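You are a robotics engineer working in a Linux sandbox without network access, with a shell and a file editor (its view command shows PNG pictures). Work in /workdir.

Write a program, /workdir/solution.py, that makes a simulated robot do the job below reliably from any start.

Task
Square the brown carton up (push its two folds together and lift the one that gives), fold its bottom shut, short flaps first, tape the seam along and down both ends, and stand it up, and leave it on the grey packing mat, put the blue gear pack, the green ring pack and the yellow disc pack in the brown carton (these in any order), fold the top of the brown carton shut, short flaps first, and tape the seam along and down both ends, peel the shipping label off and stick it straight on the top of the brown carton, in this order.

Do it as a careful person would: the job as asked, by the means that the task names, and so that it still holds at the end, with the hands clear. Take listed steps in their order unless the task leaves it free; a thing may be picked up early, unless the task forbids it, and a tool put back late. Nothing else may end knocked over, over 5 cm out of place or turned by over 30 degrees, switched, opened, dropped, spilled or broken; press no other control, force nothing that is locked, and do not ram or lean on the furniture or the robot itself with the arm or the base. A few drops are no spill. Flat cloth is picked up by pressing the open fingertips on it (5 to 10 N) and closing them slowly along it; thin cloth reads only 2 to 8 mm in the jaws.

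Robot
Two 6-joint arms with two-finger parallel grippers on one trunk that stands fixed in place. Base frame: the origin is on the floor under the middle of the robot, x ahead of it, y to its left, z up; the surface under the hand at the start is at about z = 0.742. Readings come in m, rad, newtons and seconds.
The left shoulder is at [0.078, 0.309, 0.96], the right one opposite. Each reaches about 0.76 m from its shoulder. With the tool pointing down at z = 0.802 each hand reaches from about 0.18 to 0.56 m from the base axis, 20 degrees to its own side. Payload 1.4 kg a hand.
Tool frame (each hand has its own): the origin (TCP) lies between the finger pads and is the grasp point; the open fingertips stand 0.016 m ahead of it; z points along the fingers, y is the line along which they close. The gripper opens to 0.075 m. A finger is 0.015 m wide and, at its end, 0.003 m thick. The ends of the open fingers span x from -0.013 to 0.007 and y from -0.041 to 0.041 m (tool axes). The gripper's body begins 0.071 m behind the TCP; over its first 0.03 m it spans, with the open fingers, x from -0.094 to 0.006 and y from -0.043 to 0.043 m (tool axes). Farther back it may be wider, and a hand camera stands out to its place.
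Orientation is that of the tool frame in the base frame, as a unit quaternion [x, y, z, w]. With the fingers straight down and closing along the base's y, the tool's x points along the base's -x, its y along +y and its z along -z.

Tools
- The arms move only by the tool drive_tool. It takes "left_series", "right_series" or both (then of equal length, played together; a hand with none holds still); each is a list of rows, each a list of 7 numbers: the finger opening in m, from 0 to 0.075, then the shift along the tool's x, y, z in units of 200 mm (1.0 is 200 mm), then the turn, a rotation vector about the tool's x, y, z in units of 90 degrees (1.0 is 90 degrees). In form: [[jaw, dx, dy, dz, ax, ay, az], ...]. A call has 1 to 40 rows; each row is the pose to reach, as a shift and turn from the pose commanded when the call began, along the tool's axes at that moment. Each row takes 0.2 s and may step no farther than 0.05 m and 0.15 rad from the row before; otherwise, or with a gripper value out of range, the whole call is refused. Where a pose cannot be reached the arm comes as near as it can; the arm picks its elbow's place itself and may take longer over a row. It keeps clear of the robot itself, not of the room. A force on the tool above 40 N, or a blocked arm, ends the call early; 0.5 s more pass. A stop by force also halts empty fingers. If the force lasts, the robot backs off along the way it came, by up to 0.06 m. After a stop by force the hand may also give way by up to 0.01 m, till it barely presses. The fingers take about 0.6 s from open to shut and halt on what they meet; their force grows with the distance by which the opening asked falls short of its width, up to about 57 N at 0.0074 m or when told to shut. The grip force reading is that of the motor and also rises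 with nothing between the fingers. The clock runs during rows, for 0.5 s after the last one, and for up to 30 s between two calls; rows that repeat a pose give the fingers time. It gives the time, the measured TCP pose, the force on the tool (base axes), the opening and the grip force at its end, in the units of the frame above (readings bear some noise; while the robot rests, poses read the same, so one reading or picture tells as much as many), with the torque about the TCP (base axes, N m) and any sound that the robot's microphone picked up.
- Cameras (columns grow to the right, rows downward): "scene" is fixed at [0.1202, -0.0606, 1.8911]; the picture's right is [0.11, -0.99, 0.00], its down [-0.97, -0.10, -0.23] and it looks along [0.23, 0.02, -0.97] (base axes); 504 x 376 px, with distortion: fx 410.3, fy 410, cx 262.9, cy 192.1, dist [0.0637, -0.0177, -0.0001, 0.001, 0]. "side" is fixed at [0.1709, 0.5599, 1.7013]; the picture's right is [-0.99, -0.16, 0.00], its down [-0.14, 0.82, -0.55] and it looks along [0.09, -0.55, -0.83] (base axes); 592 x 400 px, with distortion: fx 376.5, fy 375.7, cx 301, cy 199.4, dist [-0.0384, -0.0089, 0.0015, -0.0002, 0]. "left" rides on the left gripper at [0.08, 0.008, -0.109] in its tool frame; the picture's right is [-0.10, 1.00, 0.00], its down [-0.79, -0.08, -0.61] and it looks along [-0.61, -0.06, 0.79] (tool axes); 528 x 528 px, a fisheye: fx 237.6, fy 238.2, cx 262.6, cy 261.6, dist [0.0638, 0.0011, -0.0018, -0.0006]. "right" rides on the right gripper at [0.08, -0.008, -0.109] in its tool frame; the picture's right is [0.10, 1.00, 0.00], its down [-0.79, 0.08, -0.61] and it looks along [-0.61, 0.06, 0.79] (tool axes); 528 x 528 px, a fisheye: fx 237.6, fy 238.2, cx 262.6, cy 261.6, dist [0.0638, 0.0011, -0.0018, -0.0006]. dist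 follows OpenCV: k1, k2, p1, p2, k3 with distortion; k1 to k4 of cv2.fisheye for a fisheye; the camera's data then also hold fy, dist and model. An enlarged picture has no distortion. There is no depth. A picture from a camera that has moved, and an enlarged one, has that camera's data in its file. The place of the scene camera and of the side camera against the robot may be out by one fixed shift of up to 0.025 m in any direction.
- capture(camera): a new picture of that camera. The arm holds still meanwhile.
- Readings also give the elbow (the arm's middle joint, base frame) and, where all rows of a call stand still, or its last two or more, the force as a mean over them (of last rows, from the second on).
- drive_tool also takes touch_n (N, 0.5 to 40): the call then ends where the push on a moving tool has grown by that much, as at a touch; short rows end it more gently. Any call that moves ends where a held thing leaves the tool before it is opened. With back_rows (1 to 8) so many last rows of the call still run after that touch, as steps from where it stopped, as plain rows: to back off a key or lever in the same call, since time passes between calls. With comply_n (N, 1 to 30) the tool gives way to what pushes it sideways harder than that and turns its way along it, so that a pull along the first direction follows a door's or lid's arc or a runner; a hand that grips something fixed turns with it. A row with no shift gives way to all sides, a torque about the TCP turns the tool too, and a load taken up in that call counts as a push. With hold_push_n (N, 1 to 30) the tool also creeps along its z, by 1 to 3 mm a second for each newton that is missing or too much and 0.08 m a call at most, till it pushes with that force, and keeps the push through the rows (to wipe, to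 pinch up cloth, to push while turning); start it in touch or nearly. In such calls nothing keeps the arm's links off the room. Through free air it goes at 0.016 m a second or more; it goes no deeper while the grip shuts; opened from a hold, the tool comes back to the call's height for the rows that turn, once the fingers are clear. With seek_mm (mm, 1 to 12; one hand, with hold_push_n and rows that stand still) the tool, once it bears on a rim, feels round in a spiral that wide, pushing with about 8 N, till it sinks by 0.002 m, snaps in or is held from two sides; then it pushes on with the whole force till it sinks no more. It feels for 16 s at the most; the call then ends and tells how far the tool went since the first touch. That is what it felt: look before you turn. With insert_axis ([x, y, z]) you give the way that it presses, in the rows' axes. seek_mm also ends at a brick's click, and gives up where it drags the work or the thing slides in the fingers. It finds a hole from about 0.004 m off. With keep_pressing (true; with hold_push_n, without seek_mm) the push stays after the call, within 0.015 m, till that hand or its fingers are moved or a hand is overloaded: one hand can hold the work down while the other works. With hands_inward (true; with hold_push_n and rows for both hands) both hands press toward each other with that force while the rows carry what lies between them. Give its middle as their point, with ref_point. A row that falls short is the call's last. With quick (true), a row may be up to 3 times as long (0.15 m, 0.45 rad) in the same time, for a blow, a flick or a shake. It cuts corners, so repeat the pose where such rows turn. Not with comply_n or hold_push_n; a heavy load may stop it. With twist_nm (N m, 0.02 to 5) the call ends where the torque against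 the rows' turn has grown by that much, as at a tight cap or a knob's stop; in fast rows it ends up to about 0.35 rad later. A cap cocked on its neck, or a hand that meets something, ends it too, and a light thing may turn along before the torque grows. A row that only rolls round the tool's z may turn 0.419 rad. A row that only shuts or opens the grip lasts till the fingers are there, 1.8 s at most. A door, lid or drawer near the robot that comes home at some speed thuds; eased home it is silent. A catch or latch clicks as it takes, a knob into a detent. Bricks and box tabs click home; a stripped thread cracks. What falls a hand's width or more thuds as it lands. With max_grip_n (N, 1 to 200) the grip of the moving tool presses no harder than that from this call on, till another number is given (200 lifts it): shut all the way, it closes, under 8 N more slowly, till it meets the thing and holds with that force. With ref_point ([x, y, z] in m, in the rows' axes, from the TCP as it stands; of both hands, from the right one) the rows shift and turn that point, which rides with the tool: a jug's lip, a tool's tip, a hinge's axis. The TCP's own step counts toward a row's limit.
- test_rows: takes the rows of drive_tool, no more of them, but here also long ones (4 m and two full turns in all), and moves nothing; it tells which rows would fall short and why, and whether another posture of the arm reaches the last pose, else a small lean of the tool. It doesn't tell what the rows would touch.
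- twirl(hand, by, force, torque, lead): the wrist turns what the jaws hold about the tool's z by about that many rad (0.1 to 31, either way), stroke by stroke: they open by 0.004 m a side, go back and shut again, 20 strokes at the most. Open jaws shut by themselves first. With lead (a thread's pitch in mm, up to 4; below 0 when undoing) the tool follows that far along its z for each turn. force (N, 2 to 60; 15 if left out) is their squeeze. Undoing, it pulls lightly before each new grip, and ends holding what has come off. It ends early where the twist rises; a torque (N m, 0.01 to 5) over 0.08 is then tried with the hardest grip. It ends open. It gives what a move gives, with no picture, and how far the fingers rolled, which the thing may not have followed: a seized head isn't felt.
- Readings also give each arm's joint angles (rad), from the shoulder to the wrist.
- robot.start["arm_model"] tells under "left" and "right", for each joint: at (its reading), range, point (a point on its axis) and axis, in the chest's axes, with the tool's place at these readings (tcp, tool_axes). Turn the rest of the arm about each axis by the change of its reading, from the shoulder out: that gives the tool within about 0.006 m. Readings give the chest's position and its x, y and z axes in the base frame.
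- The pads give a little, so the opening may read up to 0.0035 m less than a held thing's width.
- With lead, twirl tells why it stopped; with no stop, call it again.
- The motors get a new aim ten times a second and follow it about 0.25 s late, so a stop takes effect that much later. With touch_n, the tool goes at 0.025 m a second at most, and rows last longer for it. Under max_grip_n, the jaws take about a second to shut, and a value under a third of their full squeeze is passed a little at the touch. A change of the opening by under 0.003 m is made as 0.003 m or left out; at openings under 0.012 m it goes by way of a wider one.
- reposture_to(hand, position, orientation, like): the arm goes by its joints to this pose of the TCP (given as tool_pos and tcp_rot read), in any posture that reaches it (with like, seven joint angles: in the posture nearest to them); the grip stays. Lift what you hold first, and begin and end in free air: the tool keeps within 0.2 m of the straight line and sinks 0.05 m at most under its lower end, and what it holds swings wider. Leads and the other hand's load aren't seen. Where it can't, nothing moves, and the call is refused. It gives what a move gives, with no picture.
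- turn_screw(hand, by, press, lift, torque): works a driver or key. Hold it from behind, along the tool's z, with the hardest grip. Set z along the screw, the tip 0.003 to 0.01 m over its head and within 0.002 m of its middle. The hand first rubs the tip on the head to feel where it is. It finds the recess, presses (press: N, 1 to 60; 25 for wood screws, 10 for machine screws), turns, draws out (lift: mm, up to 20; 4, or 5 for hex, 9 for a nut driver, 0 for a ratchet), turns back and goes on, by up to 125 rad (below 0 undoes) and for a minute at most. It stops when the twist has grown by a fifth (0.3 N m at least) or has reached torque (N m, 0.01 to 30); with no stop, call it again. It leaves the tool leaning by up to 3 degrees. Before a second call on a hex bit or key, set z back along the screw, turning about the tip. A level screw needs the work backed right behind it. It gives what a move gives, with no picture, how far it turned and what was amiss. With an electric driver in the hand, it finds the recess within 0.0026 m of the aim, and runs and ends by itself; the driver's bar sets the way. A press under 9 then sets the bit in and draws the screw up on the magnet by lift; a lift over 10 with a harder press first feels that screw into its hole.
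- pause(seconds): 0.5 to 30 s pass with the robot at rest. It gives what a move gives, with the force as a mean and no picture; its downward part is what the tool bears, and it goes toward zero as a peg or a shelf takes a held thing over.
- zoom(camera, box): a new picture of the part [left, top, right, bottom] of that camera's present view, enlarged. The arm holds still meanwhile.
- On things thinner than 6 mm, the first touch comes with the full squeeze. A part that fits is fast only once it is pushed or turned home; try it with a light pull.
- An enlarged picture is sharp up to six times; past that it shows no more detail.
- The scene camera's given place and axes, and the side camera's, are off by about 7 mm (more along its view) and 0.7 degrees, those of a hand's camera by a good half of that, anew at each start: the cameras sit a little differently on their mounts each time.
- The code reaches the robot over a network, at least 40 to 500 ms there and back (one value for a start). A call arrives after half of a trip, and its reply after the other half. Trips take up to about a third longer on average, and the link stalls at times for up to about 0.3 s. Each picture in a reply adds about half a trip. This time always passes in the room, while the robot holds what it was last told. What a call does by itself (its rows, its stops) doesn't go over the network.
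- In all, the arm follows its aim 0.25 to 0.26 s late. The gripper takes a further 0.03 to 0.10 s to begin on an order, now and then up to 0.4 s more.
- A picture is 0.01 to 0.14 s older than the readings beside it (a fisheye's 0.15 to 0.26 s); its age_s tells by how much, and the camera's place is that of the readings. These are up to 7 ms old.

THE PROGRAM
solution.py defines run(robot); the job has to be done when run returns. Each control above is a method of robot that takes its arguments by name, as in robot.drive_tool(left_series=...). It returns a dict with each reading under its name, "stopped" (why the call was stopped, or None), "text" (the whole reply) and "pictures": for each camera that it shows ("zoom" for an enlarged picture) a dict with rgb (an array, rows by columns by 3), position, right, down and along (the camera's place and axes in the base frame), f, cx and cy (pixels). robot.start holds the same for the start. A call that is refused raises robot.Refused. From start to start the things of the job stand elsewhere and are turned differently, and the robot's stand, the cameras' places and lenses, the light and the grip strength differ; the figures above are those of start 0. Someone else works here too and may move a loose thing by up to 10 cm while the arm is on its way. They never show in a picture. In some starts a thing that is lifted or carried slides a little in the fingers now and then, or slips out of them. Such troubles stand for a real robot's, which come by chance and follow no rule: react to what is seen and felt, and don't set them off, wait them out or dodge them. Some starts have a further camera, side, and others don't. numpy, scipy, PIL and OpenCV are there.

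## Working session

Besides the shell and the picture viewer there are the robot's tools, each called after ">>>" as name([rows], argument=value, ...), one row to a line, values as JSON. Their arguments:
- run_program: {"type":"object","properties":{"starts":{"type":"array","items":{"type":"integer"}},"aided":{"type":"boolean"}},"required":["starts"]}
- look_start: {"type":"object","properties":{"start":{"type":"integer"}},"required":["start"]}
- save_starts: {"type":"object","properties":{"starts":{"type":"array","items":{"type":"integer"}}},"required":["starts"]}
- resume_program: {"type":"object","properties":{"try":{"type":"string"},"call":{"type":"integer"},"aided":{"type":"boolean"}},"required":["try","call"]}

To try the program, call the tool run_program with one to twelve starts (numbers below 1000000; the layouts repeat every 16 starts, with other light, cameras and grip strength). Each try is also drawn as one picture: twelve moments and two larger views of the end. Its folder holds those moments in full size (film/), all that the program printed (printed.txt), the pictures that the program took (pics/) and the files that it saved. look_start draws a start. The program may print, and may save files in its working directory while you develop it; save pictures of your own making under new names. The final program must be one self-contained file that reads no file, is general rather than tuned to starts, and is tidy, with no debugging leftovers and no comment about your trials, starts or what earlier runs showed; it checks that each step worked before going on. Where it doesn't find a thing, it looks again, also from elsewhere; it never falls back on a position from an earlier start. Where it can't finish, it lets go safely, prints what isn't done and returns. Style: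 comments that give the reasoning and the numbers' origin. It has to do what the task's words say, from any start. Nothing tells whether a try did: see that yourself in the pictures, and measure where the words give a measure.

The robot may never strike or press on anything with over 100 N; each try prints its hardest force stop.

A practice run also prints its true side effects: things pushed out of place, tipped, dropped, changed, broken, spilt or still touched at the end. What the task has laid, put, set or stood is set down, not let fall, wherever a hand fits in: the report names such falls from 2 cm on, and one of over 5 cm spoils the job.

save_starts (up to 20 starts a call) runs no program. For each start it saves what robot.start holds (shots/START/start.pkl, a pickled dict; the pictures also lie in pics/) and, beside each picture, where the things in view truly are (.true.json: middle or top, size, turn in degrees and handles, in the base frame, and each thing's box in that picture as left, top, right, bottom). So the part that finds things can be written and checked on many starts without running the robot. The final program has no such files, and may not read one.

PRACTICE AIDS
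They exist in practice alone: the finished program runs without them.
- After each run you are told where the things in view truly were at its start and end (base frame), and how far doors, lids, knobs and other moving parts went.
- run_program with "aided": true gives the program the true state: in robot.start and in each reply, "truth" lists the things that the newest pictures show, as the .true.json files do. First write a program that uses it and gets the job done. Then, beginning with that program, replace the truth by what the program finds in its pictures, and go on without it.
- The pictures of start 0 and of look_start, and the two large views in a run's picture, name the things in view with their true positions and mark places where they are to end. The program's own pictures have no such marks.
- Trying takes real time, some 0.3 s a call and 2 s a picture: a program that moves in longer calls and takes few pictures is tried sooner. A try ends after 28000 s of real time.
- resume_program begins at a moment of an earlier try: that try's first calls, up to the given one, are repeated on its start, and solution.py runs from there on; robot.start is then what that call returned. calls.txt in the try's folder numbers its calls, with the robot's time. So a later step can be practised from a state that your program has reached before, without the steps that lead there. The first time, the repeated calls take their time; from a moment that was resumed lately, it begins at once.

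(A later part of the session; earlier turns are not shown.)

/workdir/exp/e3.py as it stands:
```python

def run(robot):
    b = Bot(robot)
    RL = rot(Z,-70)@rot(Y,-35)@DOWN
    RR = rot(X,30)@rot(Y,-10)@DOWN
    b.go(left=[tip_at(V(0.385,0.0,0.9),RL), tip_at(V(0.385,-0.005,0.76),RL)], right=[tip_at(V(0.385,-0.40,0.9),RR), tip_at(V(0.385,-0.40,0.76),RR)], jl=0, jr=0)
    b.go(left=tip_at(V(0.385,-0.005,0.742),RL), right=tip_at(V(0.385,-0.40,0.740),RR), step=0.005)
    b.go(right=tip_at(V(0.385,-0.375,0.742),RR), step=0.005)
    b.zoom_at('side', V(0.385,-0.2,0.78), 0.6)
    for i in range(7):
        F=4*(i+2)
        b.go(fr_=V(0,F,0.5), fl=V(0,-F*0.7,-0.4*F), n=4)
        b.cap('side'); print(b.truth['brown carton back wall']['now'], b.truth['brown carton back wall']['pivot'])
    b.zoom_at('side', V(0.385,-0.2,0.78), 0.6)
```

```bash
cd /workdir; cat prog/p4_things.py
```

```text
# ---------------------------------------------------------------------------------------------------------
# The things of the job, as sets of boxes that are fitted to the pictures
# ---------------------------------------------------------------------------------------------------------
def cast(eye, points, frames, halves):
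    """Where the rays from the eye through the points enter each box: 1 is at the point, inf is a miss."""
    turned = np.swapaxes(axes(frames), -1, -2).astype(np.float32)
    start = turned @ (eye - place(frames))[..., None].astype(np.float32)
    pace = 1 / (turned @ (points - eye).T.astype(np.float32) + 1e-9)
    middle, reach = -start * pace, halves[:, :, None].astype(np.float32) * np.abs(pace)
    enter, leave = (middle - reach).max(-2), (middle + reach).min(-2)
    return np.where((enter < leave) & (enter > 0), enter, np.float32(np.inf))


def box_edges(halves, spacing):
    """Points along the edges of boxes: the box's number, the place, the direction, and both faces' normals."""
    rows = []
    for part, half in enumerate(halves):
        for k, i, j in itertools.product(range(3), (-1, 1), (-1, 1)):
            along, one, two = np.roll(np.eye(3), -k, 0) * vec(1, i, j)[:, None]
            count = int(2 * half[k] / spacing)
            rows += [np.r_[part, (one + two + along * u) * half, along, one, two]
                     for u in (np.arange(count) + 0.5) / max(count, 1) * 2 - 1]
    rows = np.array(rows)
    return (rows[:, 0].astype(int), *np.split(rows[:, 1:], 4, 1))


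class Thing:
    """A rigid thing. `parts` are its boxes: colour, pose in the thing's frame, half sizes. `unseen` are more
    boxes, which count only for keeping clear; `spheres` stand for it while it is carried."""

    def __init__(self, name, parts, rest_z, spacing=0.006, unseen=(), mass=0, spheres=None):
        self.name, self.rest_z, self.unseen, self.mass, self.spheres = name, rest_z, unseen, mass, spheres
        self.colours, self.local, self.halves = (np.array(column) for column in zip(*parts))
        self.edges = box_edges(self.halves, spacing)
        self.pose, self.form = None, np.zeros(0)        # `form` holds the angles of what can move in it
        self.share = 0                                  # of its outline that fitted at the last look

    def layout(self, form):
        return self.local

    def frames(self, x):
        """The poses of its boxes, for a twist from where it is thought to be, followed by a form."""
        return nudged(self.pose, x[..., :6])[..., None, :, :] @ self.layout(x[..., 6:])

    def boxes(self):
        return list(zip(self.pose @ self.layout(self.form), self.halves)) + [
            (self.pose @ frame, half) for frame, half in self.unseen]

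    def corners(self):
        signs = np.array(list(itertools.product((-1, 1), repeat=3)))
        return np.vstack([carry(frame, signs * half) for frame, half in self.boxes()])

    def outline(self, view, frames):
        """The visible edges beyond which the camera sees the room, another colour or something well behind."""
        part, local, along, one, two = self.edges
        eye, R = place(view.frame), axes(frames)[part]
        points, first, second = (np.einsum("nij,nj->ni", R, v) for v in (local, one, two))
        points += place(frames)[part]
        rim = ((eye - points) * first).sum(1) * ((eye - points) * second).sum(1) < 0
        part, local, along, one, two, points, first, second = (
            column[rim] for column in (*self.edges, points, first, second))
        inside, outside = (cast(eye, points + way * (first + second), frames, self.halves) for way in (-5e-4, 5e-4))
        distance = norm(points - eye)
        alone = np.isinf(outside.min(0)) | (self.colours[outside.argmin(0)] != self.colours[part])
        keep = ((1 - inside.min(0)) * distance < 0.004) & (alone | ((outside.min(0) - 1) * distance > 0.015))
        colours, alone = self.colours[part[keep]], alone[keep]

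        def accept(log_inside, log_outside):
            good = np.zeros(log_inside.shape[:-1], bool)
            for colour in set(colours):
                mine = colours == colour
                good[mine] = view.coloured(log_inside[mine], colour, pale=True) & ~(
                    alone[mine, None] & view.coloured(log_outside[mine], colour))
            return good

        return part[keep], local[keep], along[keep], (one + two)[keep], accept

    def likeness(self, views, spread, rng):
        """A score for guesses: the rays through the thing that show its colour, less those that don't."""
        corners = self.corners()
        points = rng.uniform(corners.min(0) - spread - 0.015, corners.max(0) + spread + 0.015, (300, 3))
        shown = [np.array([view.shows(points, colour) for colour in self.colours]) for view in views]
        rays = np.arange(len(points))
        most = max(sum((s[0] > 0).sum() for s in shown), 20)

        def score(guesses):
            total = 0
            for view, colours in zip(views, shown):
                depth = cast(place(view.frame), points, self.frames(guesses), self.halves)
                total = total + (colours[depth.argmin(-2), rays] * np.isfinite(depth.min(-2))).sum(-1)
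            return total / most

        return lambda guesses: np.concatenate([score(g) for g in np.array_split(guesses, len(guesses) // 100 + 1)])

    def fit(self, views, sd, counts=(), reaches=(6, 4, 3, 2), pivot=None):
        """Corrects pose and form, which may be off by about `sd` (a twist about its origin or a `pivot`, then the
        form's angles). With `counts` a rough search by its colour comes first."""
        x = mean = np.r_[np.zeros(6), self.form]
        modes = np.diag(sd)
        modes[3:6, :3] = 0 if pivot is None else np.cross(modes[3:6, 3:6], place(self.pose) - pivot)
        cov, rng = modes.T @ modes, np.random.default_rng(0)
        if counts:
            x = search(self.likeness(views, 1.5 * sd[:3], rng), mean, cov, counts, rng)
        x, _, self.share = refine(views, self.frames, self.outline, x, mean, cov, reaches)
        self.pose, self.form = nudged(self.pose, x[:6]), x[6:]
        return self.share

    def merit(self, views):
        """How well the last fit explains the pictures; a true one gives 0.7 or more as a rule."""
        return self.share

    def spots(self, views, mat):
        """The places on the table where most pictures show its colour, at about the height of its middle; the
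        likeliest first."""
        points = carry(mat, np.moveaxis(np.mgrid[-0.2:0.3:0.008, -0.56:0.6:0.008, 0:1], 0, -1)[:, :, 0])
        points[..., 2] = self.rest_z
        votes = np.array([view.shows(points, self.colours[0]) for view in views])
        agreed = np.where(votes > 0, votes, 1.5 * votes).sum(0) / (np.abs(votes).sum(0) + 1 + len(views) / 8)
        size = max(np.sort(self.halves[0])[1] / 0.008, 2)
        agreed = ndimage.gaussian_filter(np.maximum(agreed, 0), 0.7 * size)
        peaks = (agreed == ndimage.maximum_filter(agreed, int(3 * size))) & (agreed > max(0.05, agreed.max() / 4))
        return points[peaks][np.argsort(-agreed[peaks])[:3]]


def on_table(shift, yaw):
    """The doubt of a pose on the table; its height and tilt are known but for errors of the cameras."""
    return np.r_[shift, shift, 0.0015, np.radians([0.5, 0.5, yaw])]


def nearest_views(views, point, count):
    return sorted((view for view in views if view.sees(point)), key=lambda v: norm(place(v.frame) - point))[:count]


# Sizes of the packs, the gun and the feeder were measured in pictures.
PACK_SIZES = {"blue": vec(0.092, 0.048, 0.028), "green": vec(0.094, 0.048, 0.03), "yellow": vec(0.05, 0.05, 0.028)}
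PACK_MASSES = {"blue": 0.35, "green": 0.3, "yellow": 0.2}       # weighed in the hand, like the gun
# The gun's frame: x from the handle to the head, y away from the roller's side, z along the roll's axis.
ROLL, ROLLER, HANDLE = vec(0.0368, 0.009, 0.001), vec(0.1415, -0.0505, 0), vec(-0.087, -0.018, 0)
# The feeder's frame: the label sticks out toward -y.
LABEL_HALF, LABEL_PLACE = vec(0.036, 0.023, 0.0003), vec(0, -0.06, 0.038)


def new_pack(colour):
    size = PACK_SIZES[colour]
    end = (size[0] - size[1]) / 2 * X
    return Thing(colour + " pack", [(colour, np.eye(4), size / 2)], TABLE_Z + size[2] / 2, 0.004,
                 mass=PACK_MASSES[colour], spheres=beads(-end, end, 3, 0.028))


def new_gun():
    roll = [("orange", pose(ROLL, turn(Z, angle)), vec(0.053, 0.0106, 0.024)) for angle in np.arange(8) * 22.5]
    spheres = np.vstack([np.c_[ROLL + turn(Z, np.arange(6) * 60) @ X * 0.028, np.full(6, 0.029)],
                         beads(HANDLE - X * 0.055, HANDLE + X * 0.055, 5, 0.017),
                         *(beads(ROLLER + Z * z, vec(0.1, -0.025, z), 3, 0.015) for z in (-0.016, 0.016))])
    return Thing("gun", roll + [("red", pose(HANDLE), vec(0.064, 0.0095, 0.0155))], TABLE_Z + 0.029,
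                 unseen=[(pose((0.12, -0.04, 0)), vec(0.033, 0.023, 0.029))], mass=0.38, spheres=spheres)


def new_feeder():
    parts = [("dark", np.eye(4), vec(0.06, 0.059, 0.0375)), ("white", pose(LABEL_PLACE), LABEL_HALF)]
    return Thing("feeder", parts, TABLE_Z + 0.0375, 0.004)


# The carton, measured in pictures: length and width between its creases, thickness, and the flaps' length.
# The long flaps' creases lie 4 mm farther out than those of the short ones.
LENGTH, WIDTH, THICK, FLAP = 0.22, 0.15, 0.0035, 0.075
LONG_CREASE, SHORT_CREASE = 0.0505, 0.0466
FRICTION = 0.5      # of card on the mat, or under a pack
FORM = "shear", "front", "right", "back", "left"


class Carton(Thing):
    """Its frame has x along its length and z toward the end that is being worked on. That end points up when
    the carton stands, and toward the flat pose's -y when it lies. The form holds the angle between its walls
    (90 when square), then the fold of the four flaps of that end and of the far end (0 open, 90 shut), in the
    order front (-y), right (+x), back, left."""

    def __init__(self):
        lengths, creases = (LENGTH, WIDTH) * 2, (LONG_CREASE, SHORT_CREASE) * 2
        walls = [vec(length, THICK, 2 * crease) / 2 for length, crease in zip(lengths, creases)]
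        flaps = [vec(length - 0.007, THICK, FLAP) / 2 for length in lengths]
        super().__init__("carton", [("card", np.eye(4), half) for half in walls + flaps + flaps], MAT_Z, 0.008)
        self.form, self.standing = np.r_[2.0, np.zeros(8)], False

    def layout(self, form):
        shear, none = form[..., 0], 0 * form[..., 0]
        side = np.stack([cosd(shear), sind(shear), none], -1) * WIDTH / 2
        # A lying carton rests on its front wall, so its middle sinks as it shears.
        middle = np.stack([none, (sind(shear) - 1) * WIDTH / 2 * (not self.standing), none], -1)
        walls = np.stack([pose(middle + offset, turn(Z, angle)) for offset, angle in (
            (-side, none), (X * LENGTH / 2, shear), (side, none + 180), (-X * LENGTH / 2, shear + 180))], -3)
        walls = walls @ pose(-Y * THICK / 2)
        creases = np.outer((LONG_CREASE, SHORT_CREASE) * 2, Z)
        near = walls @ pose(creases, turn(X, -form[..., 1:5])) @ pose(Z * FLAP / 2)
        far = walls @ pose(-creases, turn(X, form[..., 5:9])) @ pose(-Z * FLAP / 2)
        return np.concatenate([walls, near, far], -3)

    def posed(self, pose=None, **angles):
        """A copy that stands otherwise; `angles` may name shear, front, right, back and left."""
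        other = copy.copy(self)
        other.pose = self.pose if pose is None else pose
        other.form = np.array([angles.get(name, now) for name, now in itertools.zip_longest(FORM, self.form)])
        return other

    def crease(self, flap):
        """The frame of a flap's crease, by name: x along it, y into the carton, z along the open flap."""
        side = FORM.index(flap) - 1
        return self.pose @ self.layout(self.form)[side] @ pose(Z * self.halves[side, 2])

    def angle(self, name):
        return self.form[FORM.index(name)]

    def evidence(self, views, flap, angles):
        """How well each angle of a flap explains the pictures: by the edges that show where they should, and by the
        card's colour where no other part lies behind. The weights were fitted to some 900 pictured flaps."""
        part = 3 + FORM.index(flap)
        frames = self.pose @ self.layout(np.array([self.posed(**{flap: angle}).form for angle in angles]))
        edges = [sum((found[0] == part).sum() - 0.6 * (sought == part).sum() for found, sought in (
            match(view, self.outline, state, 2) for view in views)) for state in frames]
        rng, total = np.random.default_rng(0), ndimage.gaussian_filter1d(edges, 0.5)
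        points = np.vstack([carry(frame, rng.uniform(-1, 1, (12, 3)) * self.halves[part]) for frame in frames[:, part]])
        for view in views:
            eye, shown = place(view.frame), np.maximum(*(view.shows(points, colour) for colour in ("card", "orange")))
            alone = np.isinf(np.delete(cast(eye, points, frames[0], self.halves), part, 0).min(0))
            hit = np.isfinite(cast(eye, points, frames[:, part], self.halves[[part] * len(angles)]))
            total += hit @ (alone * shown * np.where(shown > 0, 10, 27)) / len(angles)
        return total

    def scan(self, views, flaps, trust):
        """Tries every angle of these flaps, which stand about alike. A hidden one stays as it is thought to be."""
        angles = np.arange(-20, 170 if flaps[0] in ("left", "right") else 96, 2.5)
        scores = [self.evidence(views, flap, angles) - 4 * (angles > 115)
                  + trust * np.exp(-((angles - self.angle(flap)) / 8) ** 2) for flap in flaps]
        apart = np.abs(angles - angles[ndimage.maximum_filter1d(scores, 5).sum(0).argmax()]) > 6
        self.form = self.posed(**{flap: angles[(score - 1e3 * apart).argmax()] for flap, score in zip(flaps, scores)}).form

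    def tape_shows(self, views):
        """Whether the tape's colour shows along the middle of the standing carton's top, if any picture tells."""
        line = carry(self.foot, np.c_[np.linspace(-0.09, 0.09, 10), np.zeros(10), np.full(10, self.corners()[:, 2].max() - MAT_Z)])
        return sum(view.shows(line, "orange").sum() for view in views) > 0

    def merit(self, views):
        """Wrong states share many edges with the true one, so its silhouette has to fit, too. Only the tape tells
        which end of a half-shut carton is up."""
        corners = self.corners()
        points = np.random.default_rng(0).uniform(corners.min(0) - (0.04, 0.04, 0), corners.max(0) + 0.04, (2000, 3))
        frames, both, either = self.pose @ self.layout(self.form), 0, 1
        for view in views:
            hit = np.isfinite(cast(place(view.frame), points, frames, self.halves).min(0))
            shown = np.where(hit, np.maximum(*(view.shows(points, colour) for colour in ("card", "orange"))), view.shows(points, "card"))
            both, either = both + (hit & (shown > 0)).sum(), either + (hit & (shown < 0) | (shown > 0)).sum()
        upside_down = self.standing and self.form[1] < 20 and self.tape_shows(views)
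        return self.share - 2 * max(0.9 - both / either, 0) - 0.3 * upside_down

    def half_turned(self):
        """The same carton, with front and back, and right and left, named the other way round."""
        other = self.posed(self.pose @ pose(0 * Z, turn(Z, 180)))
        other.form = self.form[[0, 3, 4, 1, 2, 7, 8, 5, 6]]
        return other

    def turned_over(self):
        """The same carton, worked on at its other end. It has yet to be laid somewhere."""
        other = copy.copy(self)
        other.form = np.r_[180 - self.form[0], self.form[[7, 6, 5, 8, 3, 2, 1, 4]]]
        return other

    def tumbled(self):
        """How the half-shut carton may come to rest near its place: on either end, or on a long wall."""
        shut_up, open_up = (self.turned_over(), self) if self.form[5] > 45 else (self, self.turned_over())
        states = [copy.copy(state) for state in (shut_up, open_up, open_up, open_up)]
        for state, yaw, standing in zip(states, (0, 0, 0, 180), (True, True, False, False)):
            state.lay(*place(self.pose)[:2], wrap(self.yaw + 90, 180) - 90 + yaw, standing)
        return states

    def lay(self, x, y, yaw, standing):
        """Thinks of it as resting on the mat there."""
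        self.standing = standing
        height = LONG_CREASE + (THICK / 2 if self.form[5] > 45 else FLAP) if standing else WIDTH / 2 + THICK
        self.pose = flat_pose(x, y, yaw, MAT_Z + height) @ pose(0 * Z, turn(X, 0 if standing else 90))

    @property
    def yaw(self):
        return heading(self.pose[:3, 0])

    @property
    def foot(self):
        """The flat pose on the mat under its middle."""
        return flat_pose(*place(self.pose)[:2], self.yaw, MAT_Z)


def find_anywhere(thing, views, mat, good=0.55):
    """Finds a thing that rests on the table, wherever and however it is turned. Its colour tells about where
    it is; the likeliest turns are then fitted one by one, till the share `good` of its outline fits."""
    rng, fits, form = np.random.default_rng(0), [(0, thing.pose, thing.form)], thing.form
    # The carton's ends look much alike, so once it is known it isn't thought to have swapped them.
    yaw, span = (thing.yaw, math.pi) if isinstance(thing, Carton) and thing.pose is not None else (0, 2 * math.pi)
    for point in thing.spots(views, mat):
        near = nearest_views(views, point, 4)
        if not near or fits[-1][0] > good:
            continue
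        thing.pose, thing.form = pose(point), form
        if isinstance(thing, Carton):
            thing.lay(*point[:2], yaw, thing.standing)
        size, start = np.ptp(thing.corners(), axis=0).max(), thing.pose
        guesses = np.tile(np.r_[np.zeros(6), form], (8, 120, 1))
        guesses[..., 5] = (np.arange(-4, 4)[:, None] + rng.random((8, 120))) * span / 8
        guesses[..., :3] = rng.normal(0, 0.008 + 0.1 * size, (8, 120, 3)) * (1, 1, 0) - spin(
            Z, guesses[..., 5]) @ (place(thing.local[0]) * (1, 1, 0))
        scores = thing.likeness(near, size * vec(0.3, 0.3, 0), rng)(np.vstack(guesses)).reshape(8, -1)
        for sector in np.argsort(-scores.max(1)):
            thing.pose, thing.form = nudged(start, guesses[sector, scores[sector].argmax(), :6]), form
            thing.fit(near, np.r_[on_table(0.015, 12), np.full(len(form), 0.5)], (300, 120, 120))
            fits.append((thing.share, thing.pose, thing.form))
            if thing.share > good:
                break
    thing.share, thing.pose, thing.form = max(fits, key=lambda fit: fit[0])
    return thing.share


def face_flat_right(carton, views):
    """A flat carton's outline is the same after a half turn, but the dark slots between its upper flaps lie off
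    its middle, toward the left fold."""
    darkness = []
    for way in (1, -1):
        lines = np.array([[(way * (WIDTH - LENGTH) / 2 + x, side * y, 0.011) for x in np.arange(-6, 7) * 0.002]
                          for side in (-1, 1) for y in np.arange(0.06, 0.12, 0.01)])
        points = carry(carton.foot, lines)
        dips = [(np.median(log, -1) - log.min(-1))[view.sees(points).all(-1)]
                for view in views for log in [view.sample(view.log[..., 1], view.project(points))]]
        darkness.append(np.concatenate(dips + [[0]]).mean())
    note('   slots', fmt(darkness, 1, 2), level=2)  #dev
    if darkness[1] > darkness[0]:
        carton.lay(*place(carton.pose)[:2], carton.yaw + 180, False)
        carton.fit(views, np.r_[on_table(0.004, 2), np.full(9, 0.5)])


def look_from(rig, arm, points, distance=(0.22, 0.42), elevation=(35, 80), avoid=(), facing=0 * Z):
    """Takes the hand by a short way to where its camera shows the points and much of the mat's outline, and
    takes a picture. It keeps away from the places of the views `avoid`, and toward the side `facing`."""
    for farther in (0, 0.08, 0.2):
        tools, share = viewpoints(rig, arm, points, np.add(distance, farther), np.subtract(elevation, (50 * farther, 0)))
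        if len(tools) > 3:
            break
    else:
        raise Mishap(f"the {arm.name} camera finds no place to look from")
    way = norm((arm.joints(tools)[0] - arm.joints(arm.aim)[0]) * (1, 1, 1, 0.6, 0.6, 0.4))
    merit = 4 * share + in_sight(arm, tools, carry(rig.mat, MAT_POINTS[::6])) - 0.5 * way
    eyes = carry(tools, camera_place(arm.name))
    merit += 5 * unit(eyes - points.mean(0)) @ facing
    for view in avoid:
        merit -= np.exp(-(norm(eyes - place(view.frame)) / 0.15) ** 2)
    rig.travel(arm, tools[merit.argmax()])
    arm.idle = True
    return take_view(rig, arm)


def see(rig, thing, arms, shift=0.008, yaw=4, form=(), scan=(), others=()):
    """Looks at a thing with the cameras of these arms and corrects its pose, which may be off by about so much
    (m, degrees), and its form. The flaps named in `scan` may have any angle, and `others` are further states in
    which it may be. If none of them fits there, they are sought farther off, at last all over the table."""
    size, guesses, seen = np.ptp(thing.corners(), axis=0).max(), [thing, *others], []
    for attempt in range(3):
        for arm in arms:
            seen.append(look_from(rig, arm, guesses[0].corners(), (0.12 + 0.35 * size, 0.22 + 0.7 * size), avoid=seen))
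        views, fits = seen[-len(arms):], []
        for effort in range(3):
            for trial in map(copy.copy, guesses):
                if effort == 2:
                    find_anywhere(trial, views, rig.mat)
                sd = np.r_[on_table(shift + 0.035 * (effort == 1), yaw + 10 * (effort == 1)), form]
                trial.fit(views, sd, (1000, 400, 400, 400) * (effort == 1), (10, 7, 5, 3, 2))
                if scan:
                    trial.scan(views, scan, 4)
                    for flap in [flap for flap in FORM[1:] if effort and flap not in scan]:
                        trial.scan(views, [flap], 15)
                    trial.fit(views, np.r_[on_table(0.003, 2), np.full(9, 2)], reaches=(3, 2))
                fits.append((trial.merit(views), trial))
            merit, best = max(fits, key=lambda fit: fit[0])
            note('   fits', fmt([f for f, _ in fits], 1, 2), level=2 - (effort > 0))  #dev
            if merit > 0.66 - 0.04 * effort - 0.06 * attempt:
                report(rig, best, views, (thing.pose, thing.form))  #dev
                vars(thing).update(vars(best))
                return views
        for arm in rig.arms:
            around = carry(rig.mat, MAT_POINTS[::4] - 0.25 * MIRROR[arm.name] * Y)
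            seen.append(look_from(rig, arm, around, (0.3, 0.55), avoid=seen))
        guesses = sorted(map(copy.copy, guesses), key=lambda guess: -find_anywhere(guess, seen, rig.mat))
    raise Mishap(f"the {thing.name} is not to be seen")


def confirm(rig, arm, thing):
    """A last look from where the hand waits, since someone may have moved the thing meanwhile. Gives the small
    correction by which the hand's way has to be moved."""
    view, before = take_view(rig, arm), (thing.pose, thing.form)
    thing.fit([view], np.r_[on_table(0.004, 2), np.full(len(thing.form), 1)], reaches=(12, 8, 5, 3))
    report(rig, thing, [view], before)  #dev
    if thing.share < 0.25 or norm(place(thing.pose) - place(before[0])) > 0.012:
        thing.pose, thing.form = before
        raise Mishap(f"the {thing.name} is no longer where it was")
    return thing.pose @ inverse(before[0])


# ---------------------------------------------------------------------------------------------------------
# Picking up and setting down
# ---------------------------------------------------------------------------------------------------------
def hovering(T, height=0.06):
    return shifted(T, height * Z)


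def poised(T):
    """Where the hand waits before a grip: above it and, if the hand leans, a little back, which takes less reach."""
    return hovering(T, 0.035) @ pose(-0.03 * Z)


def pick_up(rig, arm, thing, grip, opening, width, squeeze=200):
    """Takes a thing at the tool pose `grip`, where it is `width` thick, and lifts it a little."""
    arm.point = TIP
    rig.travel(arm, poised(grip), opening)
    grip = confirm(rig, arm, thing) @ grip
    rig.settle(arm, blend(grip, poised(grip), 0.55), 0.002)
    rig.settle(arm, grip, 0.002, step=0.012)
    rig.set_jaw(arm, 0, max_grip_n=squeeze)
    if abs(arm.gap - width) > 0.006:
        rig.set_jaw(arm, opening)
        rig.move({arm: poised(grip)})
        raise Mishap(f"the {thing.name} wasn't caught")
    rig.things.remove(thing)
    arm.held, arm.load, arm.source = thing, inverse(arm.pose) @ thing.pose, (thing.pose, opening)
    rig.move({arm: blend(grip, poised(grip), 0.7)}, step=0.012, rest=1)
    see_held(rig, arm)


def see_held(rig, arm):
    """Corrects how the load sits in the hand: it sinks round the fingers' pads and may slide between them."""
    thing, view = arm.held, take_view(rig, arm)
    view.frame, thing.pose = view.mount, arm.load
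    before = arm.load, thing.form  #dev
    thing.fit([view], np.r_[0.004, 0.002, 0.002, np.radians([0.5, 4, 1])], reaches=(24, 16, 10, 6, 4, 3), pivot=0 * Z)
    report(rig, thing, [view], before)  #dev
    if thing.share > 0.2:
        arm.load = thing.pose
    thing.pose = arm.pose @ arm.load


def set_down(rig, arm, goal, opening, above=0):
    """Lowers the load from just over its goal till it rests there (or is so much above), and draws the hand up."""
    thing, arm.point = arm.held, place(arm.load)
    T = hovering(goal, above) @ inverse(arm.load)
    rig.settle(arm, hovering(T, 0.012), 0.002, step=0.012)
    rig.move({arm: shifted(arm.aim, -0.013 * Z)}, step=0.004)
    arm.held = None
    rig.things.append(thing)
    # Were the aim left lower than the load lets the hand go, the fingers would hit the table on opening.
    rig.move({arm: hovering(arm.aim, max(-arm.lag()[2] - 0.003, 0))}, least=2, rest=1)
    thing.pose = flat_pose(*place(arm.pose @ arm.load)[:2], heading((arm.pose @ arm.load)[:3, 0]), place(goal)[2])
    rig.set_jaw(arm, opening)
    rig.move({arm: poised(arm.aim)}, step=0.015)
    arm.idle = True


def put_back(rig, arm):
    rig.travel(arm, hovering(arm.source[0]) @ inverse(arm.load))
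    see_held(rig, arm)
    set_down(rig, arm, *arm.source)
```

```bash
cd /workdir; cat tmp/o1 tmp/o2 | grep -v strip | awk '{print substr($0,1,20) " ... " substr($0,length($0)-110)}'; cat tmp/e3.py; ls runs/104_start*/ -d
```

```text
0 [440 -165 794] 1:[ ... 0.59 1.00] 16:[0.98] 17:[0.78] 18:[0.61] 19:[0.72] 20:[0.83 1.00 1.00] 21:[] 21:[0.90] 22:[0.82 1.00] 23:[] 27s
1 [440 -210 794] 1:[ ... 0.59 1.00] 16:[1.00] 17:[0.81] 18:[0.76] 19:[0.77] 20:[0.85 0.97 1.00] 21:[] 21:[0.90] 22:[0.83 1.00] 23:[] 28s
2 [440 -210 794] 1:[ ... 0.60 1.00] 16:[1.00] 17:[0.78] 18:[0.66] 19:[0.76] 20:[0.85 1.00 1.00] 21:[] 21:[0.90] 22:[0.85 1.00] 23:[] 27s
3 [440 -165 794] 1:[ ...  1.00] 16:[0.94] 17:[0.76] 18:[0.64] 19:[0.76] 20:[0.83 1.00 1.00] 21:[1.00] 21:[0.90] 22:[0.84 1.00] 23:[] 24s
4 [510 -165 794] 1:[ ...  0.96] 16:[0.95] 17:[0.75] 18:[0.77] 19:[0.67] 20:[0.45 1.00 1.00] 21:[1.00] 21:[0.76] 22:[0.82 1.00] 23:[] 24s
5 [460 -260 794] 1:[ ...  1.00] 16:[1.00] 17:[0.83] 18:[0.72] 19:[0.75] 20:[0.97 0.43 1.00] 21:[1.00] 21:[0.57] 22:[0.83 1.00] 23:[] 27s
6 [440 -165 794] 1:[ ... 0.60 0.95] 16:[1.00] 17:[0.80] 18:[0.64] 19:[0.73] 20:[0.82 1.00 1.00] 21:[] 21:[0.90] 22:[0.85 1.00] 23:[] 29s
7 [510 -210 794] 1:[ ...  6:[1.00 1.00 1.00 1.00] 7:[0.81 0.93] 8:[0.74] 9:[0.62] 10:[1.00 1.00 1.00 1.00] 11:[] 12:[1.00 0.82 0.67] 13s
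8 [440 -165 794] 1:[ ...  1.00] 16:[0.94] 17:[0.76] 18:[0.57] 19:[0.76] 20:[0.47 1.00 1.00] 21:[1.00] 21:[0.90] 22:[0.82 1.00] 23:[] 28s
9 [440 -165 794] 1:[ ...  1.00] 16:[1.00] 17:[0.77] 18:[0.58] 19:[0.61] 20:[0.82 1.00 0.99] 21:[1.00] 21:[0.90] 22:[0.85 1.00] 23:[] 26s
10 [440 -165 794] 1: ...  0.92] 16:[1.00] 17:[0.80] 18:[0.61] 19:[0.63] 20:[0.83 1.00 1.00] 21:[1.00] 21:[0.90] 22:[0.85 1.00] 23:[] 24s
11 [440 -165 794] 1: ...  1.00] 16:[0.93] 17:[0.78] 18:[0.60] 19:[0.87] 20:[0.82 1.00 1.00] 21:[1.00] 21:[0.90] 22:[0.83 1.00] 23:[] 26s
12 [440 -165 794] 1: ...  1.00] 16:[1.00] 17:[0.78] 18:[0.60] 19:[0.71] 20:[0.83 1.00 1.00] 21:[1.00] 21:[0.90] 22:[0.80 1.00] 23:[] 25s
13 [440 -165 794] 1: ...  1.00] 16:[0.99] 17:[0.85] 18:[0.55] 19:[0.80] 20:[0.82 1.00 1.00] 21:[1.00] 21:[0.90] 22:[0.87 1.00] 23:[] 25s
14 [440 -210 794] 1: ... .92] 16:[0.97] 17:[0.82] 18:[0.91] 19:[0.79] 20:[0.85 0.99 1.00] 21:[] 21:[-0.50 0.91] 22:[0.56 1.00] 23:[] 29s
15 [440 -165 794] 1: ... 0.60 0.99] 16:[0.91] 17:[0.76] 18:[0.65] 19:[0.60] 20:[0.83 1.00 1.00] 21:[] 21:[0.20] 22:[0.79 1.00] 23:[] 25s
exec(open('/workdir/cal/replay.py').read())
SPY[0]=None
ims=[]
for f in sys.argv[1:]:
    d=undump('/workdir/runs/'+f+'.pkl'); c=d['thing']
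    for v in map(unpack_view,d['views']):
        ims.append(crop(v,place(c.pose)+.04*Z,.42,[(outl(c,v),(0,0,255))],px=330))
sheet(ims,4)
runs/104_start16/
runs/104_start20/
runs/104_start21/
runs/104_start22/
runs/104_start25/
runs/104_start31/
runs/104_start33/
runs/104_start34/
runs/104_start39/
runs/104_start40/
runs/104_start43/
runs/104_start46/
```

```bash
cd /workdir; grep -n -B3 -A2 '^7 ' tmp/o1 | cut -c1-400; cat tmp/k6.py; timeout 500 python3 tmp/k6.py 1 11 14 7 2>&1 | cut -c1-250 | tail -40
```

```text
35-6 [440 -165 794] 1:[] 6:[1.00 1.00 1.00 1.00] 7:[0.79 1.00] 8:[0.84] 9:[0.72] 10:[1.00 1.00 1.00] 11:[] 12:[1.00 1.00 1.00] 13:[0.69 0.46 0.46 1.00 0.28 0.92] 14:[1.00 0.38 0.38 0.93] 15:[1.00 0.60 0.60 0.95] 16:[1.00] 17:[0.80] 18:[0.64] 19:[0.73] 20:[0.82 1.00 1.00] 21:[] 21:[0.90] 22:[0.85 1.00] 23:[] 29s
36-   strip [-0.88 -0.12 0.46]
37-   strip [0.72 -0.37 0.59]
38:7 [510 -210 794] 1:[1.00] 6:[1.00 1.00 1.00 1.00] 7:[0.81 0.93] 8:[0.74] 9:[0.62] 10:[1.00 1.00 1.00 1.00] 11:[] 12:[1.00 0.82 0.67] 13s
# whole job from a given step on the fake: k6.py LEVEL first last layouts
exec(open('/workdir/cal/fake.py').read()); LEVEL=int(sys.argv[1]); first,last=int(sys.argv[2]),int(sys.argv[3])
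def mark(job,name): 
    if LEVEL>=0: o.append('%d:'%job.count+fmt([f for f,n in FREE],1,2)); FREE.clear()
_ach=Job.achieve
def achieve(self,what,step,rounds):
    for _ in range(rounds):
        try:
            self.empty_hands()
            if step(): return True
        except Mishap as e: o.append(str(e)); return False
Job.achieve=achieve
_print=print
def print(*a,**k):
    if not str(a[0]).startswith(('Not done','The job')): _print(*a,**k)
for l in (map(int,sys.argv[4:]) if sys.argv[4:] else range(16)):
    t0=time.time(); FREE.clear(); o=[]; rig=fake_rig(l); job=Job(rig.robot); job.rig=rig; job.carton,job.gun,job.feeder,b,g,y=rig.things; job.packs=[g,b,y]; job.gun_home=job.gun.pose; c=job.carton
    def put(g): c.lay(*place(g)[:2],heading(g[:3,0]),True)
    job.count=1; job.achieve('room',job.make_room,6); mark(job,'')
    if first>4: c.form[0]=87; put(job.goal('bottom up'))
    if first>8: c.form[1:5]=41,102,41,102
    if first>9: c.form[1:5]=90,102,90,102
    if first>11: c.form[5:]=c.form[1:5]; c.form[1:5]=0; put(job.goal('upright'))
    if first>14:
        for p,at in zip(job.packs,((0,.048,.027),(0,-.008,.027),(0,-.008,.056))): p.pose=c.foot@pose(at); job.packed[p]=pose(at)
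    if first>18: c.form[1:5]=41,90,41,90
    if first>19: c.form[1:5]=90
    job.count=first; STOP[0]=last+1; job.work()
    print(l,fmt(place(c.pose)),*o,'%.0fs'%(time.time()-t0),flush=True)
7 [510 -210 794] 1:[1.00] 12:[1.00 1.00 0.72] 6s
```

```bash
cd /workdir; cat prog/p8_fill.py
```

```text
# ---------------------------------------------------------------------------------------------------------
# The packs. The hand fits into the carton only straight down, lengthwise and within 0.009 m of its middle, and
# the short top flaps need both ends free. So the first long pack is pushed aside, the second one takes its
# place, and the small one goes on top of that.
# ---------------------------------------------------------------------------------------------------------
FLOOR = 0.007               # over the mat: two layers of flaps
PACK_OPENING, PACK_SQUEEZE = 0.066, 35
OVER_FLAPS = MAT_Z + 0.235  # a height of the TCP at which a held pack clears the open flaps


def pack_grip(pack, tilt=0, along=0):
    """In the pack's frame: the fingers close across its width and reach 0.014 m down its sides."""
    return holding(np.multiply.outer(along, X) + Z * (pack.halves[0, 2] - 0.014), attitude(0, tilt))


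def alike(pack, share):
    """One of the poses in which the pack would lie just as it does, for a share from 0 to 1."""
    count = 2 if pack.halves[0, 0] > 1.2 * pack.halves[0, 1] else 4
    return pack.pose @ pose(0 * Z, turn(Z, np.floor(share * count) * 360 / count))


def way_down(tools, lean):
    """From over the open flaps down to poses of the right hand. So high up, its wrist may have to lean outward."""
    outward = unit((place(tools) - ARM_BASE["right"]) * (1, 1, 0))
    tops = np.concatenate([(OVER_FLAPS - place(tools)[..., 2:]) * Z, np.cross(outward, Z) * np.radians(lean)[..., None]], -1)
    return np.stack([nudged(tools, tops * np.repeat(shares, 3)) for shares in ((1, 1), (0.65, 0.25), (0.3, 0), (0, 0))], -3)


def brushed(carton):
    """The carton's boxes, for a wrist that may brush the edges of the long flaps, which give."""
    return carton.posed(front=carton.angle("front") - 3, back=carton.angle("back") - 3).boxes()


def descend(rig, arm, top, bottom):
    """Goes down into the carton bit by bit, and up again if the wrist lands on the edge of a flap."""
    rig.settle(arm, top, 0.002, step=0.015)
    for T in blend(top, bottom, np.linspace(0, 1, 5)[1:, None]):
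        rig.move({arm: T}, step=0.012, least=2)
        if arm.lag()[2] < -0.012:
            rig.move({arm: top})
            raise Mishap("the wrist has met a flap")


def inside(carton, pack):
    """Where the pack lies in the carton (along, across, up), or None if it isn't in there."""
    at = carry(inverse(carton.foot), place(pack.pose))
    return at if (np.abs(at) < (LENGTH / 2, WIDTH / 2, 2 * SHORT_CREASE)).all() else None


def take_pack(rig, arm, pack, like, grip):
    pack.pose = like
    pick_up(rig, arm, pack, like @ grip, PACK_OPENING, 2 * pack.halves[0, 1], PACK_SQUEEZE)


def upright_grips(rig, pack, poses):
    """How well the right hand could take the pack from straight above at each of these poses."""
    grips = poses @ pack_grip(pack)
    return np.minimum(*(rig.freedom(rig.right, T, PACK_OPENING, but=[pack.name], beside=FAR_AWAY)
                        for T in (grips, poised(grips))))


def free_spots(rig, pack):
    """Poses on the table, the freest first; if possible, only those at which the right hand takes the pack upright."""
    near = max(0.25, rig.mat[0, 3] - 0.18)      # the table ends 0.23 m before the mat's middle
    spots = flat_pose(*np.mgrid[near:near + 0.17:0.02, -0.08:0.24:0.02, 0:360:22.5].reshape(3, -1), pack.rest_z)
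    gap = np.min([box_gaps(carry_spheres(spots, pack.spheres), box).min(1) for box in rig.obstacles([pack.name, "table"])], 0)
    spots = spots[np.argsort(-gap)][:max((gap > 0.025).sum(), 1)]
    ready = spots[upright_grips(rig, pack, spots) > 0.6]
    return ready if len(ready) else spots


def bring_pack(rig, pack, spots):
    """A leaning hand reaches farther. It brings the pack to one of the spots."""
    def make(share, tilt, along, rank, way_round):
        likes, grips = alike(pack, share), pack_grip(pack, tilt, along * (pack.halves[0, 0] - 0.016))
        goals = spots[(rank * len(spots)).astype(int)] @ flat_pose(0, 0, 180 * (way_round > 0), 0)
        way = np.stack([likes @ grips, goals @ grips], 1)
        return np.concatenate([way, poised(way)], 1), likes, goals, grips

    arm, (_, like, goal, grip) = first_of(lambda arm: (arm, rig.plan(
        arm, f"bring the {pack.name}", make, [(0, 1), (-35, 10, 60), (-1, 0, 1), (0, 0, 0.999), (-1, 1)],
        dict.fromkeys(range(4), {}), gap=PACK_OPENING, but=[pack.name], beside=FAR_AWAY)), rig.arms)
    rig.park(rig.other(arm))
    take_pack(rig, arm, pack, like, grip)
    rig.travel(arm, hovering(goal, 0.04) @ inverse(arm.load))
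    set_down(rig, arm, goal, PACK_OPENING)


def lower_pack(rig, carton, across, floor):
    """Takes the held pack down through the middle of the opening, then over to `across`, and sets it down."""
    arm, pack = rig.right, rig.right.held
    opening = 2 * pack.halves[0, 1] + 0.007
    packs = [thing.name for thing in rig.things if thing.name.endswith("pack")]
    above = 0.005 * (floor == FLOOR)        # any deeper, the wrist would land on the edge of the front flap

    def make(way_round, along, middle, lean):
        # A pack that has sunk or tipped in the fingers touches down with its lowest corner.
        below = carry(arm.load, pack.halves[0] * list(itertools.product((-1, 1), repeat=3)))[:, 2].max()
        puts = pose(np.c_[along, middle, 0 * along + floor + below], attitude(180 * (way_round > 0), 0))
        return way_down(carton.foot @ hovering(puts, 0.014), lean), carton.foot @ shifted(puts, np.outer(across - middle, Y))

    def plan():
        return rig.plan(arm, f"put the {pack.name} in", make, [(-1, 1), (-0.012, 0, 0.012), (-0.01, 0, 0.01), (0, 0, 30)],
                        dict.fromkeys(range(4), {}), gap=opening, but=["carton", *packs], touched=brushed(carton),
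                        beside=FAR_AWAY)

    rig.travel(arm, plan()[0][0])
    see_held(rig, arm)
    confirm(rig, arm, carton)
    way, put = plan()
    arm.point = TIP
    rig.travel(arm, way[0])
    descend(rig, arm, way[1], blend(*way[2:], 0.6))
    rig.move({arm: hovering(put, 0.025)}, step=0.012)
    watch(rig, arm)  #dev
    set_down(rig, arm, put @ arm.load, opening, above)
    rig.move({arm: way[1::-1]}, step=0.02)


def look_inside(rig, carton, pack):
    """Looks from straight above, past the open flaps, and corrects the poses of the carton and of the pack."""
    arm = rig.right

    def make(azimuth, tilt, roll, height):
        tools = holding(carry(carton.foot, np.outer(height, Z)), attitude(azimuth, tilt, roll), camera_place(arm.name))
        return [only(in_sight(arm, tools, carton.corners()[:32]) > 0.95, tools[:, None])]

    tools, = rig.plan(arm, "look into the carton", make, [(-180, 180), (0, 15, 45), (-180, 180), (0.3, 0.34, 0.4)], {0: {}})
    rig.travel(arm, tools[0])
    view, before = take_view(rig, arm), carton.pose
    carton.fit([view], np.r_[on_table(0.01, 4), np.full(9, 2)], reaches=(14, 10, 7, 5, 3))
    report(rig, carton, [view], (before, 0))  #dev
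    pack.pose = carton.pose @ inverse(before) @ pack.pose
    old = pack.pose  #dev
    shift, yaw = (0.008, 8) if pack.share else (0.03, 45)       # one that has fallen in may lie anyhow
    pack.fit([view], np.r_[shift, shift, 0.003, np.radians([2, 2, yaw])], (1000, 300, 300))
    report(rig, pack, [view], (old, 0))  #dev


def push_aside(rig, carton, pack, side):
    """The shut fingertips go down beside the pack and push it to a long wall."""
    arm, (along, across, up) = rig.right, inside(carton, pack)
    behind, last = side * across - pack.halves[0, 1], WIDTH / 2 - 2 * pack.halves[0, 1]
    # 0.01 m above their end, where they meet the pack's edge, the fingers are 0.009 m thick on either side.
    track = np.array([(np.clip(along, -0.006, 0.006), side * b, up + pack.halves[0, 2] + z) for b, z in (
        (behind - 0.016, 0.01), (behind - 0.016, -0.01), (behind - 0.009, -0.01), (last - 0.009, -0.01), (last - 0.018, 0.01))])

    def make(way_round, first, second, lean):
        leans = side * (np.outer(first, (1, 1, 1, 0, 0)) + np.outer(second, (0, 0, 0, 1, 1)))
        way = carton.foot @ holding(track, turn(X, leans) @ attitude(180 * (way_round > 0), 0)[:, None])
        return [np.concatenate([way_down(way[:, 0], lean), way[:, 1:-1], way_down(way[:, -1], lean)[:, ::-1]], 1)]

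    way, = rig.plan(arm, f"push the {pack.name} aside", make, [(-1, 1), (-20, -5, 5), (-5, 0, 15), (0, 0, 30)],
                    dict.fromkeys((0, 1, 2, 4, 6, 9, 10), {}), 0.05, gap=0, but=["carton", pack.name],
                    touched=brushed(carton), beside=FAR_AWAY)
    arm.point = TIP
    rig.travel(arm, way[0], 0)
    descend(rig, arm, way[1], way[3])
    rig.settle(arm, way[3], 0.002)
    rig.move({arm: way[4:6]}, step=0.005)
    rig.move({arm: way[6]}, {arm: FRICTION * 9.81 * pack.mass * side * carton.pose[:3, 1]}, step=0.004, rest=3)
    watch(rig, arm)  #dev
    rig.move({arm: way[7:]}, {arm: np.zeros((4, 3))}, step=0.02, least=2)
    pack.pose = shifted(pack.pose, side * (last - behind) * carton.pose[:3, 1])


# ---------------------------------------------------------------------------------------------------------
# The label. The leaflet shows it square to the seam, between the seam and a long edge.
# ---------------------------------------------------------------------------------------------------------
class Labelling:
    """The plan to pinch the label where it sticks out of the feeder, peel it off and lay it on the carton. It clings
    to the lower finger, so the other hand's fingertip holds it down while that finger draws back."""

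    def __init__(self, rig, arm, feeder, carton):
        self.rig, self.arm, self.helper, self.feeder, self.carton = rig, arm, rig.other(arm), feeder, carton
        label = feeder.pose @ pose(LABEL_PLACE)

        def make(along, azimuth, tilt, side, across, way_round):
            pinches, roll = np.outer(along, X) - 0.012 * Y, 90 * np.sign(side)
            peel = label @ holding(pinches, attitude(90 + azimuth, tilt, roll))
            spots = carton.pose @ flat_pose(0, np.sign(across) * 0.036, np.sign(way_round) * 90, LONG_CREASE + THICK / 2)
            # The label curls a little toward the fingers, so these land 0.005 m nearer to its middle.
            lay = spots @ holding(pinches + vec(0, 0.005, 0.003), attitude(90 + azimuth, 55, roll))
            return np.stack([peel @ pose(-0.04 * Z), peel, shifted(peel, 0.03 * Z - 0.01 * label[:3, 1]),
                             shifted(peel, 0.08 * Z - 0.03 * label[:3, 1]), hovering(lay, 0.04), lay], 1), spots

        self.way, self.spot = rig.plan(
            arm, "peel the label", make, [(-0.02, 0, 0.02), (-75, 0, 75), (45, 60, 80), (-1, 1), (-1, 1), (-1, 1)],
            {0: {}, 1: {"touched": feeder.boxes()[:1], "but": ["feeder"]}, 3: {}, 4: {},
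             5: {"gap": 0, "touched": carton.boxes(), "but": ["carton"], "tip": 0.05}}, gap=0.02, beside=FAR_AWAY)

    def peel(self):
        rig, arm = self.rig, self.arm
        arm.point = TIP
        rig.park(self.helper)
        rig.travel(arm, self.way[0], 0.02)
        way = confirm(rig, arm, self.feeder) @ self.way[:4]
        rig.settle(arm, way[1], step=0.01)
        rig.set_jaw(arm, 0, max_grip_n=200)
        note('   label gap', arm.gap)  #dev
        rig.move({arm: way[2]}, step=0.005)
        rig.move({arm: way[3]}, step=0.01)

    def plan_presses(self, spots, beside):
        def make(azimuth, tilt, roll):
            R = attitude(azimuth, tilt, roll)
            way = holding(carry(self.spot, spots), R[:, None], leading(R, -Z)[:, None])
            return np.concatenate([hovering(way[:, :1], 0.02), way], 1), leading(R, -Z)

        return self.rig.plan(self.helper, "press the label", make, [(-180, 180), (0, 25, 45), (-180, 180)],
                             dict.fromkeys((0, 1, len(spots)), {}), gap=0, but=["carton"], touched=self.carton.boxes(),
                             beside=beside)

    def stick(self):
        rig, arm, helper = self.rig, self.arm, self.helper
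        rig.travel(arm, self.way[4])
        moved = confirm(rig, arm, self.carton)
        lay, self.spot = moved @ self.way[5], moved @ self.spot
        spheres, ahead = arm.spheres(arm.joints(lay)[0], 0.012), unit(lay[:3, 2] * (1, 1, 0))
        press, helper.point = self.plan_presses([carry(inverse(self.spot), carry(lay, TIP) + 0.021 * ahead) * (1, 1, 0)],
                                                spheres[norm(spheres[:, :3] - place(lay)) > 0.03])
        rig.settle(arm, hovering(lay, 0.012), step=0.01)
        rig.move({arm: hovering(lay, 0.004)}, step=0.003, rest=1)
        rig.move({arm: lay}, {arm: -2 * Z}, step=0.003, rest=2)
        rig.travel(helper, press[0], 0)
        rig.move({helper: press[1]}, step=0.005)
        rig.move({helper: press[1]}, {helper: -8 * Z}, least=3, rest=1)
        watch(rig, arm, helper)  #dev
        rig.move({arm: hovering(lay, 0.002)}, {arm: 0 * Z}, rest=1)
        rig.set_jaw(arm, 0.012)
        rig.shift(arm, 0.003 * Z - 0.036 * ahead, step=0.003, rest=1)
        rig.shift(arm, 0.03 * Z - 0.03 * ahead, step=0.01)
        rig.move({helper: press[0]}, {helper: 0 * Z}, least=2)
        rig.park(arm)

    def smooth(self):
        """Dabs the label down, from its middle to its corners."""
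        rig, helper = self.rig, self.helper
        spots = [(x, y, 0) for x in (0, -0.026, 0.026) for y in (-0.013, 0.013)]
        presses, helper.point = self.plan_presses(spots, self.arm.body())
        rig.travel(helper, presses[0], 0)
        for T in presses[1:]:
            rig.move({helper: [hovering(T, 0.012), T, T, T, hovering(T, 0.012)]},
                     {helper: np.outer((0, 0, -8, -8, 0), Z)}, step=0.008, least=2)


def label_shows(rig, carton):
    """Whether half a label's area or more of the carton's top shows white."""
    cell = 0.004
    top = carry(carton.pose, np.mgrid[-0.1:0.1:cell, -0.068:0.07:cell, 0:1].reshape(3, -1).T + Z * (LONG_CREASE + THICK / 2))
    view = look_from(rig, rig.right, top[::20], (0.18, 0.3), (60, 90))
    area = (view.shows(top, "white") > 0).sum() * cell ** 2
    note('   white area %.2f' % (area / (4 * LABEL_HALF[0] * LABEL_HALF[1]))); report(rig, carton, [view], (carton.pose, 0))  #dev
    return area > 0.5 * 4 * LABEL_HALF[0] * LABEL_HALF[1]
```

```bash
cd /workdir; timeout 500 python3 tmp/k6.py 3 11 14 7 2>&1 | cut -c1-250 | head -40; sed -n '/^def fake_rig/,$p' cal/fake.py | head -80
```

```text
   fits [1.00]
   plan l bring the yellow pack 1.00 [1 26 95 198 -42]
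   plan l roll the carton over 1.00 [60 42 100]
   plan r roll the carton over 1.00 [77 37 -114]
   fits [1.00 1.00 1.00 1.00 1.00]
   plan r stand the carton up 0.72 [4 36 1 28 11 1] 0:j3+ 9:reach
   fits [1.00 1.00 1.00 1.00 1.00]
   fits [1.00]
   plan l bring the green pack 1.00 [0 11 43 0 0]
   fits [1.00]
   plan l bring the green pack 1.00 [287 4 -36 5 -1]
   fits [1.00]
   plan l bring the green pack 1.00 [0 13 -67 0 1]
   fits [1.00]
   plan l bring the green pack 1.00 [237 11 84 52 -1]
   fits [1.00]
   plan l bring the green pack 1.00 [1 10 0 0 1]
   fits [1.00]
   plan l bring the green pack 1.00 [109 9 -24 43 0]
   fits [1.00]
   plan l bring the green pack 1.00 [1 10 -9 0 1]
   fits [1.00]
   plan l bring the green pack 1.00 [168 10 0 0 1]
   fits [1.00]
   plan l bring the green pack 1.00 [95 10 0 0 109]
   fits [1.00]
   plan l bring the green pack 1.00 [71 10 0 0 1]
   fits [1.00]
   plan l bring the green pack 1.00 [21 12 16 0 1]
   fits [1.00]
   plan l bring the green pack 1.00 [0 10 0 0 0]
   fits [1.00]
   plan l bring the green pack 1.00 [47 12 10 66 1]
   fits [1.00]
   plan l bring the green pack 1.00 [0 12 -31 36 1]
   fits [1.00]
   plan l bring the green pack 1.00 [1 10 -60 15 -1]
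   fits [1.00]
   plan l bring the green pack 1.00 [0 10 0 0 13]
7 [510 -210 794] 1:[1.00] 12:[1.00 1.00 0.72] 6s
def fake_rig(l):
    T=load_truth(l); spy=Spy(Kin(T)); spy.fake=1; rig=Rig(spy); rig.mat=flat_pose(*MATS[l],0,MAT_Z)
    rig.boxes['leaflet']=rig.mat@pose((0.39,-0.09,0.07),turn(Y,36)),vec(.11,.3,.2)
    for a in rig.arms: a.command_for=lambda q,push,before,a=a: chain(a.name,q)[0]; a.link_angles=lambda a=a:a.q; a.error=a.error*0
    rig.lose_step(rig.arms)
    c=Carton(); t=T['brown carton inside']; p=carry(tpose(t,np.eye(4),'top'),vec(.075,.045,0)); c.lay(p[0],p[1],t['yaw'],False)
    gun=new_gun(); gun.pose=flat_pose(MATS[l][0]-.016,MATS[l][1]-.341,10,.769); fe=new_feeder(); fe.pose=tpose(T['shipping label'],np.eye(4))@pose(-LABEL_PLACE)
    ps=[new_pack(k) for k in PACK_SIZES]
    for p,n in zip(ps,('blue gear pack','green ring pack','yellow disc pack')): p.pose=tpose(T[n],np.eye(4))
    rig.things=[c,gun,fe]+ps
    return rig
def take_view(rig,arm):
    class V: frame=arm.aim@pose(camera_place(arm.name)); mount=np.eye(4)
    return V
def _fit(self,*a,**k): self.share=1; return 1
Thing.fit=_fit
Carton.scan=lambda *a:None

_pick_up=pick_up
def pick_up(rig,arm,thing,grip,opening,width,*a,**k):
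    rig.robot.r.held=width; _pick_up(rig,arm,thing,grip,opening,width,*a,**k); rig.robot.r.held=.003
Carton.merit=lambda s,v:1

_ls=[0]
def label_shows(rig,c): _ls[0]+=1; return _ls[0]%2==0
def take_view(rig,arm):
    class V: frame=arm.aim@pose(camera_place(arm.name)); mount=np.eye(4)
    return V
_take_view=take_view
def take_view(rig,arm):
    v=_take_view(rig,arm); v.log=0; v.project=lambda p:p; v.sample=lambda l,p:p; v.tint=lambda p:p; return v
def strip_seen(rig,carton,view,contrast,way): contrast[:]=1; print('   strip',fmt(way,1,2))
```

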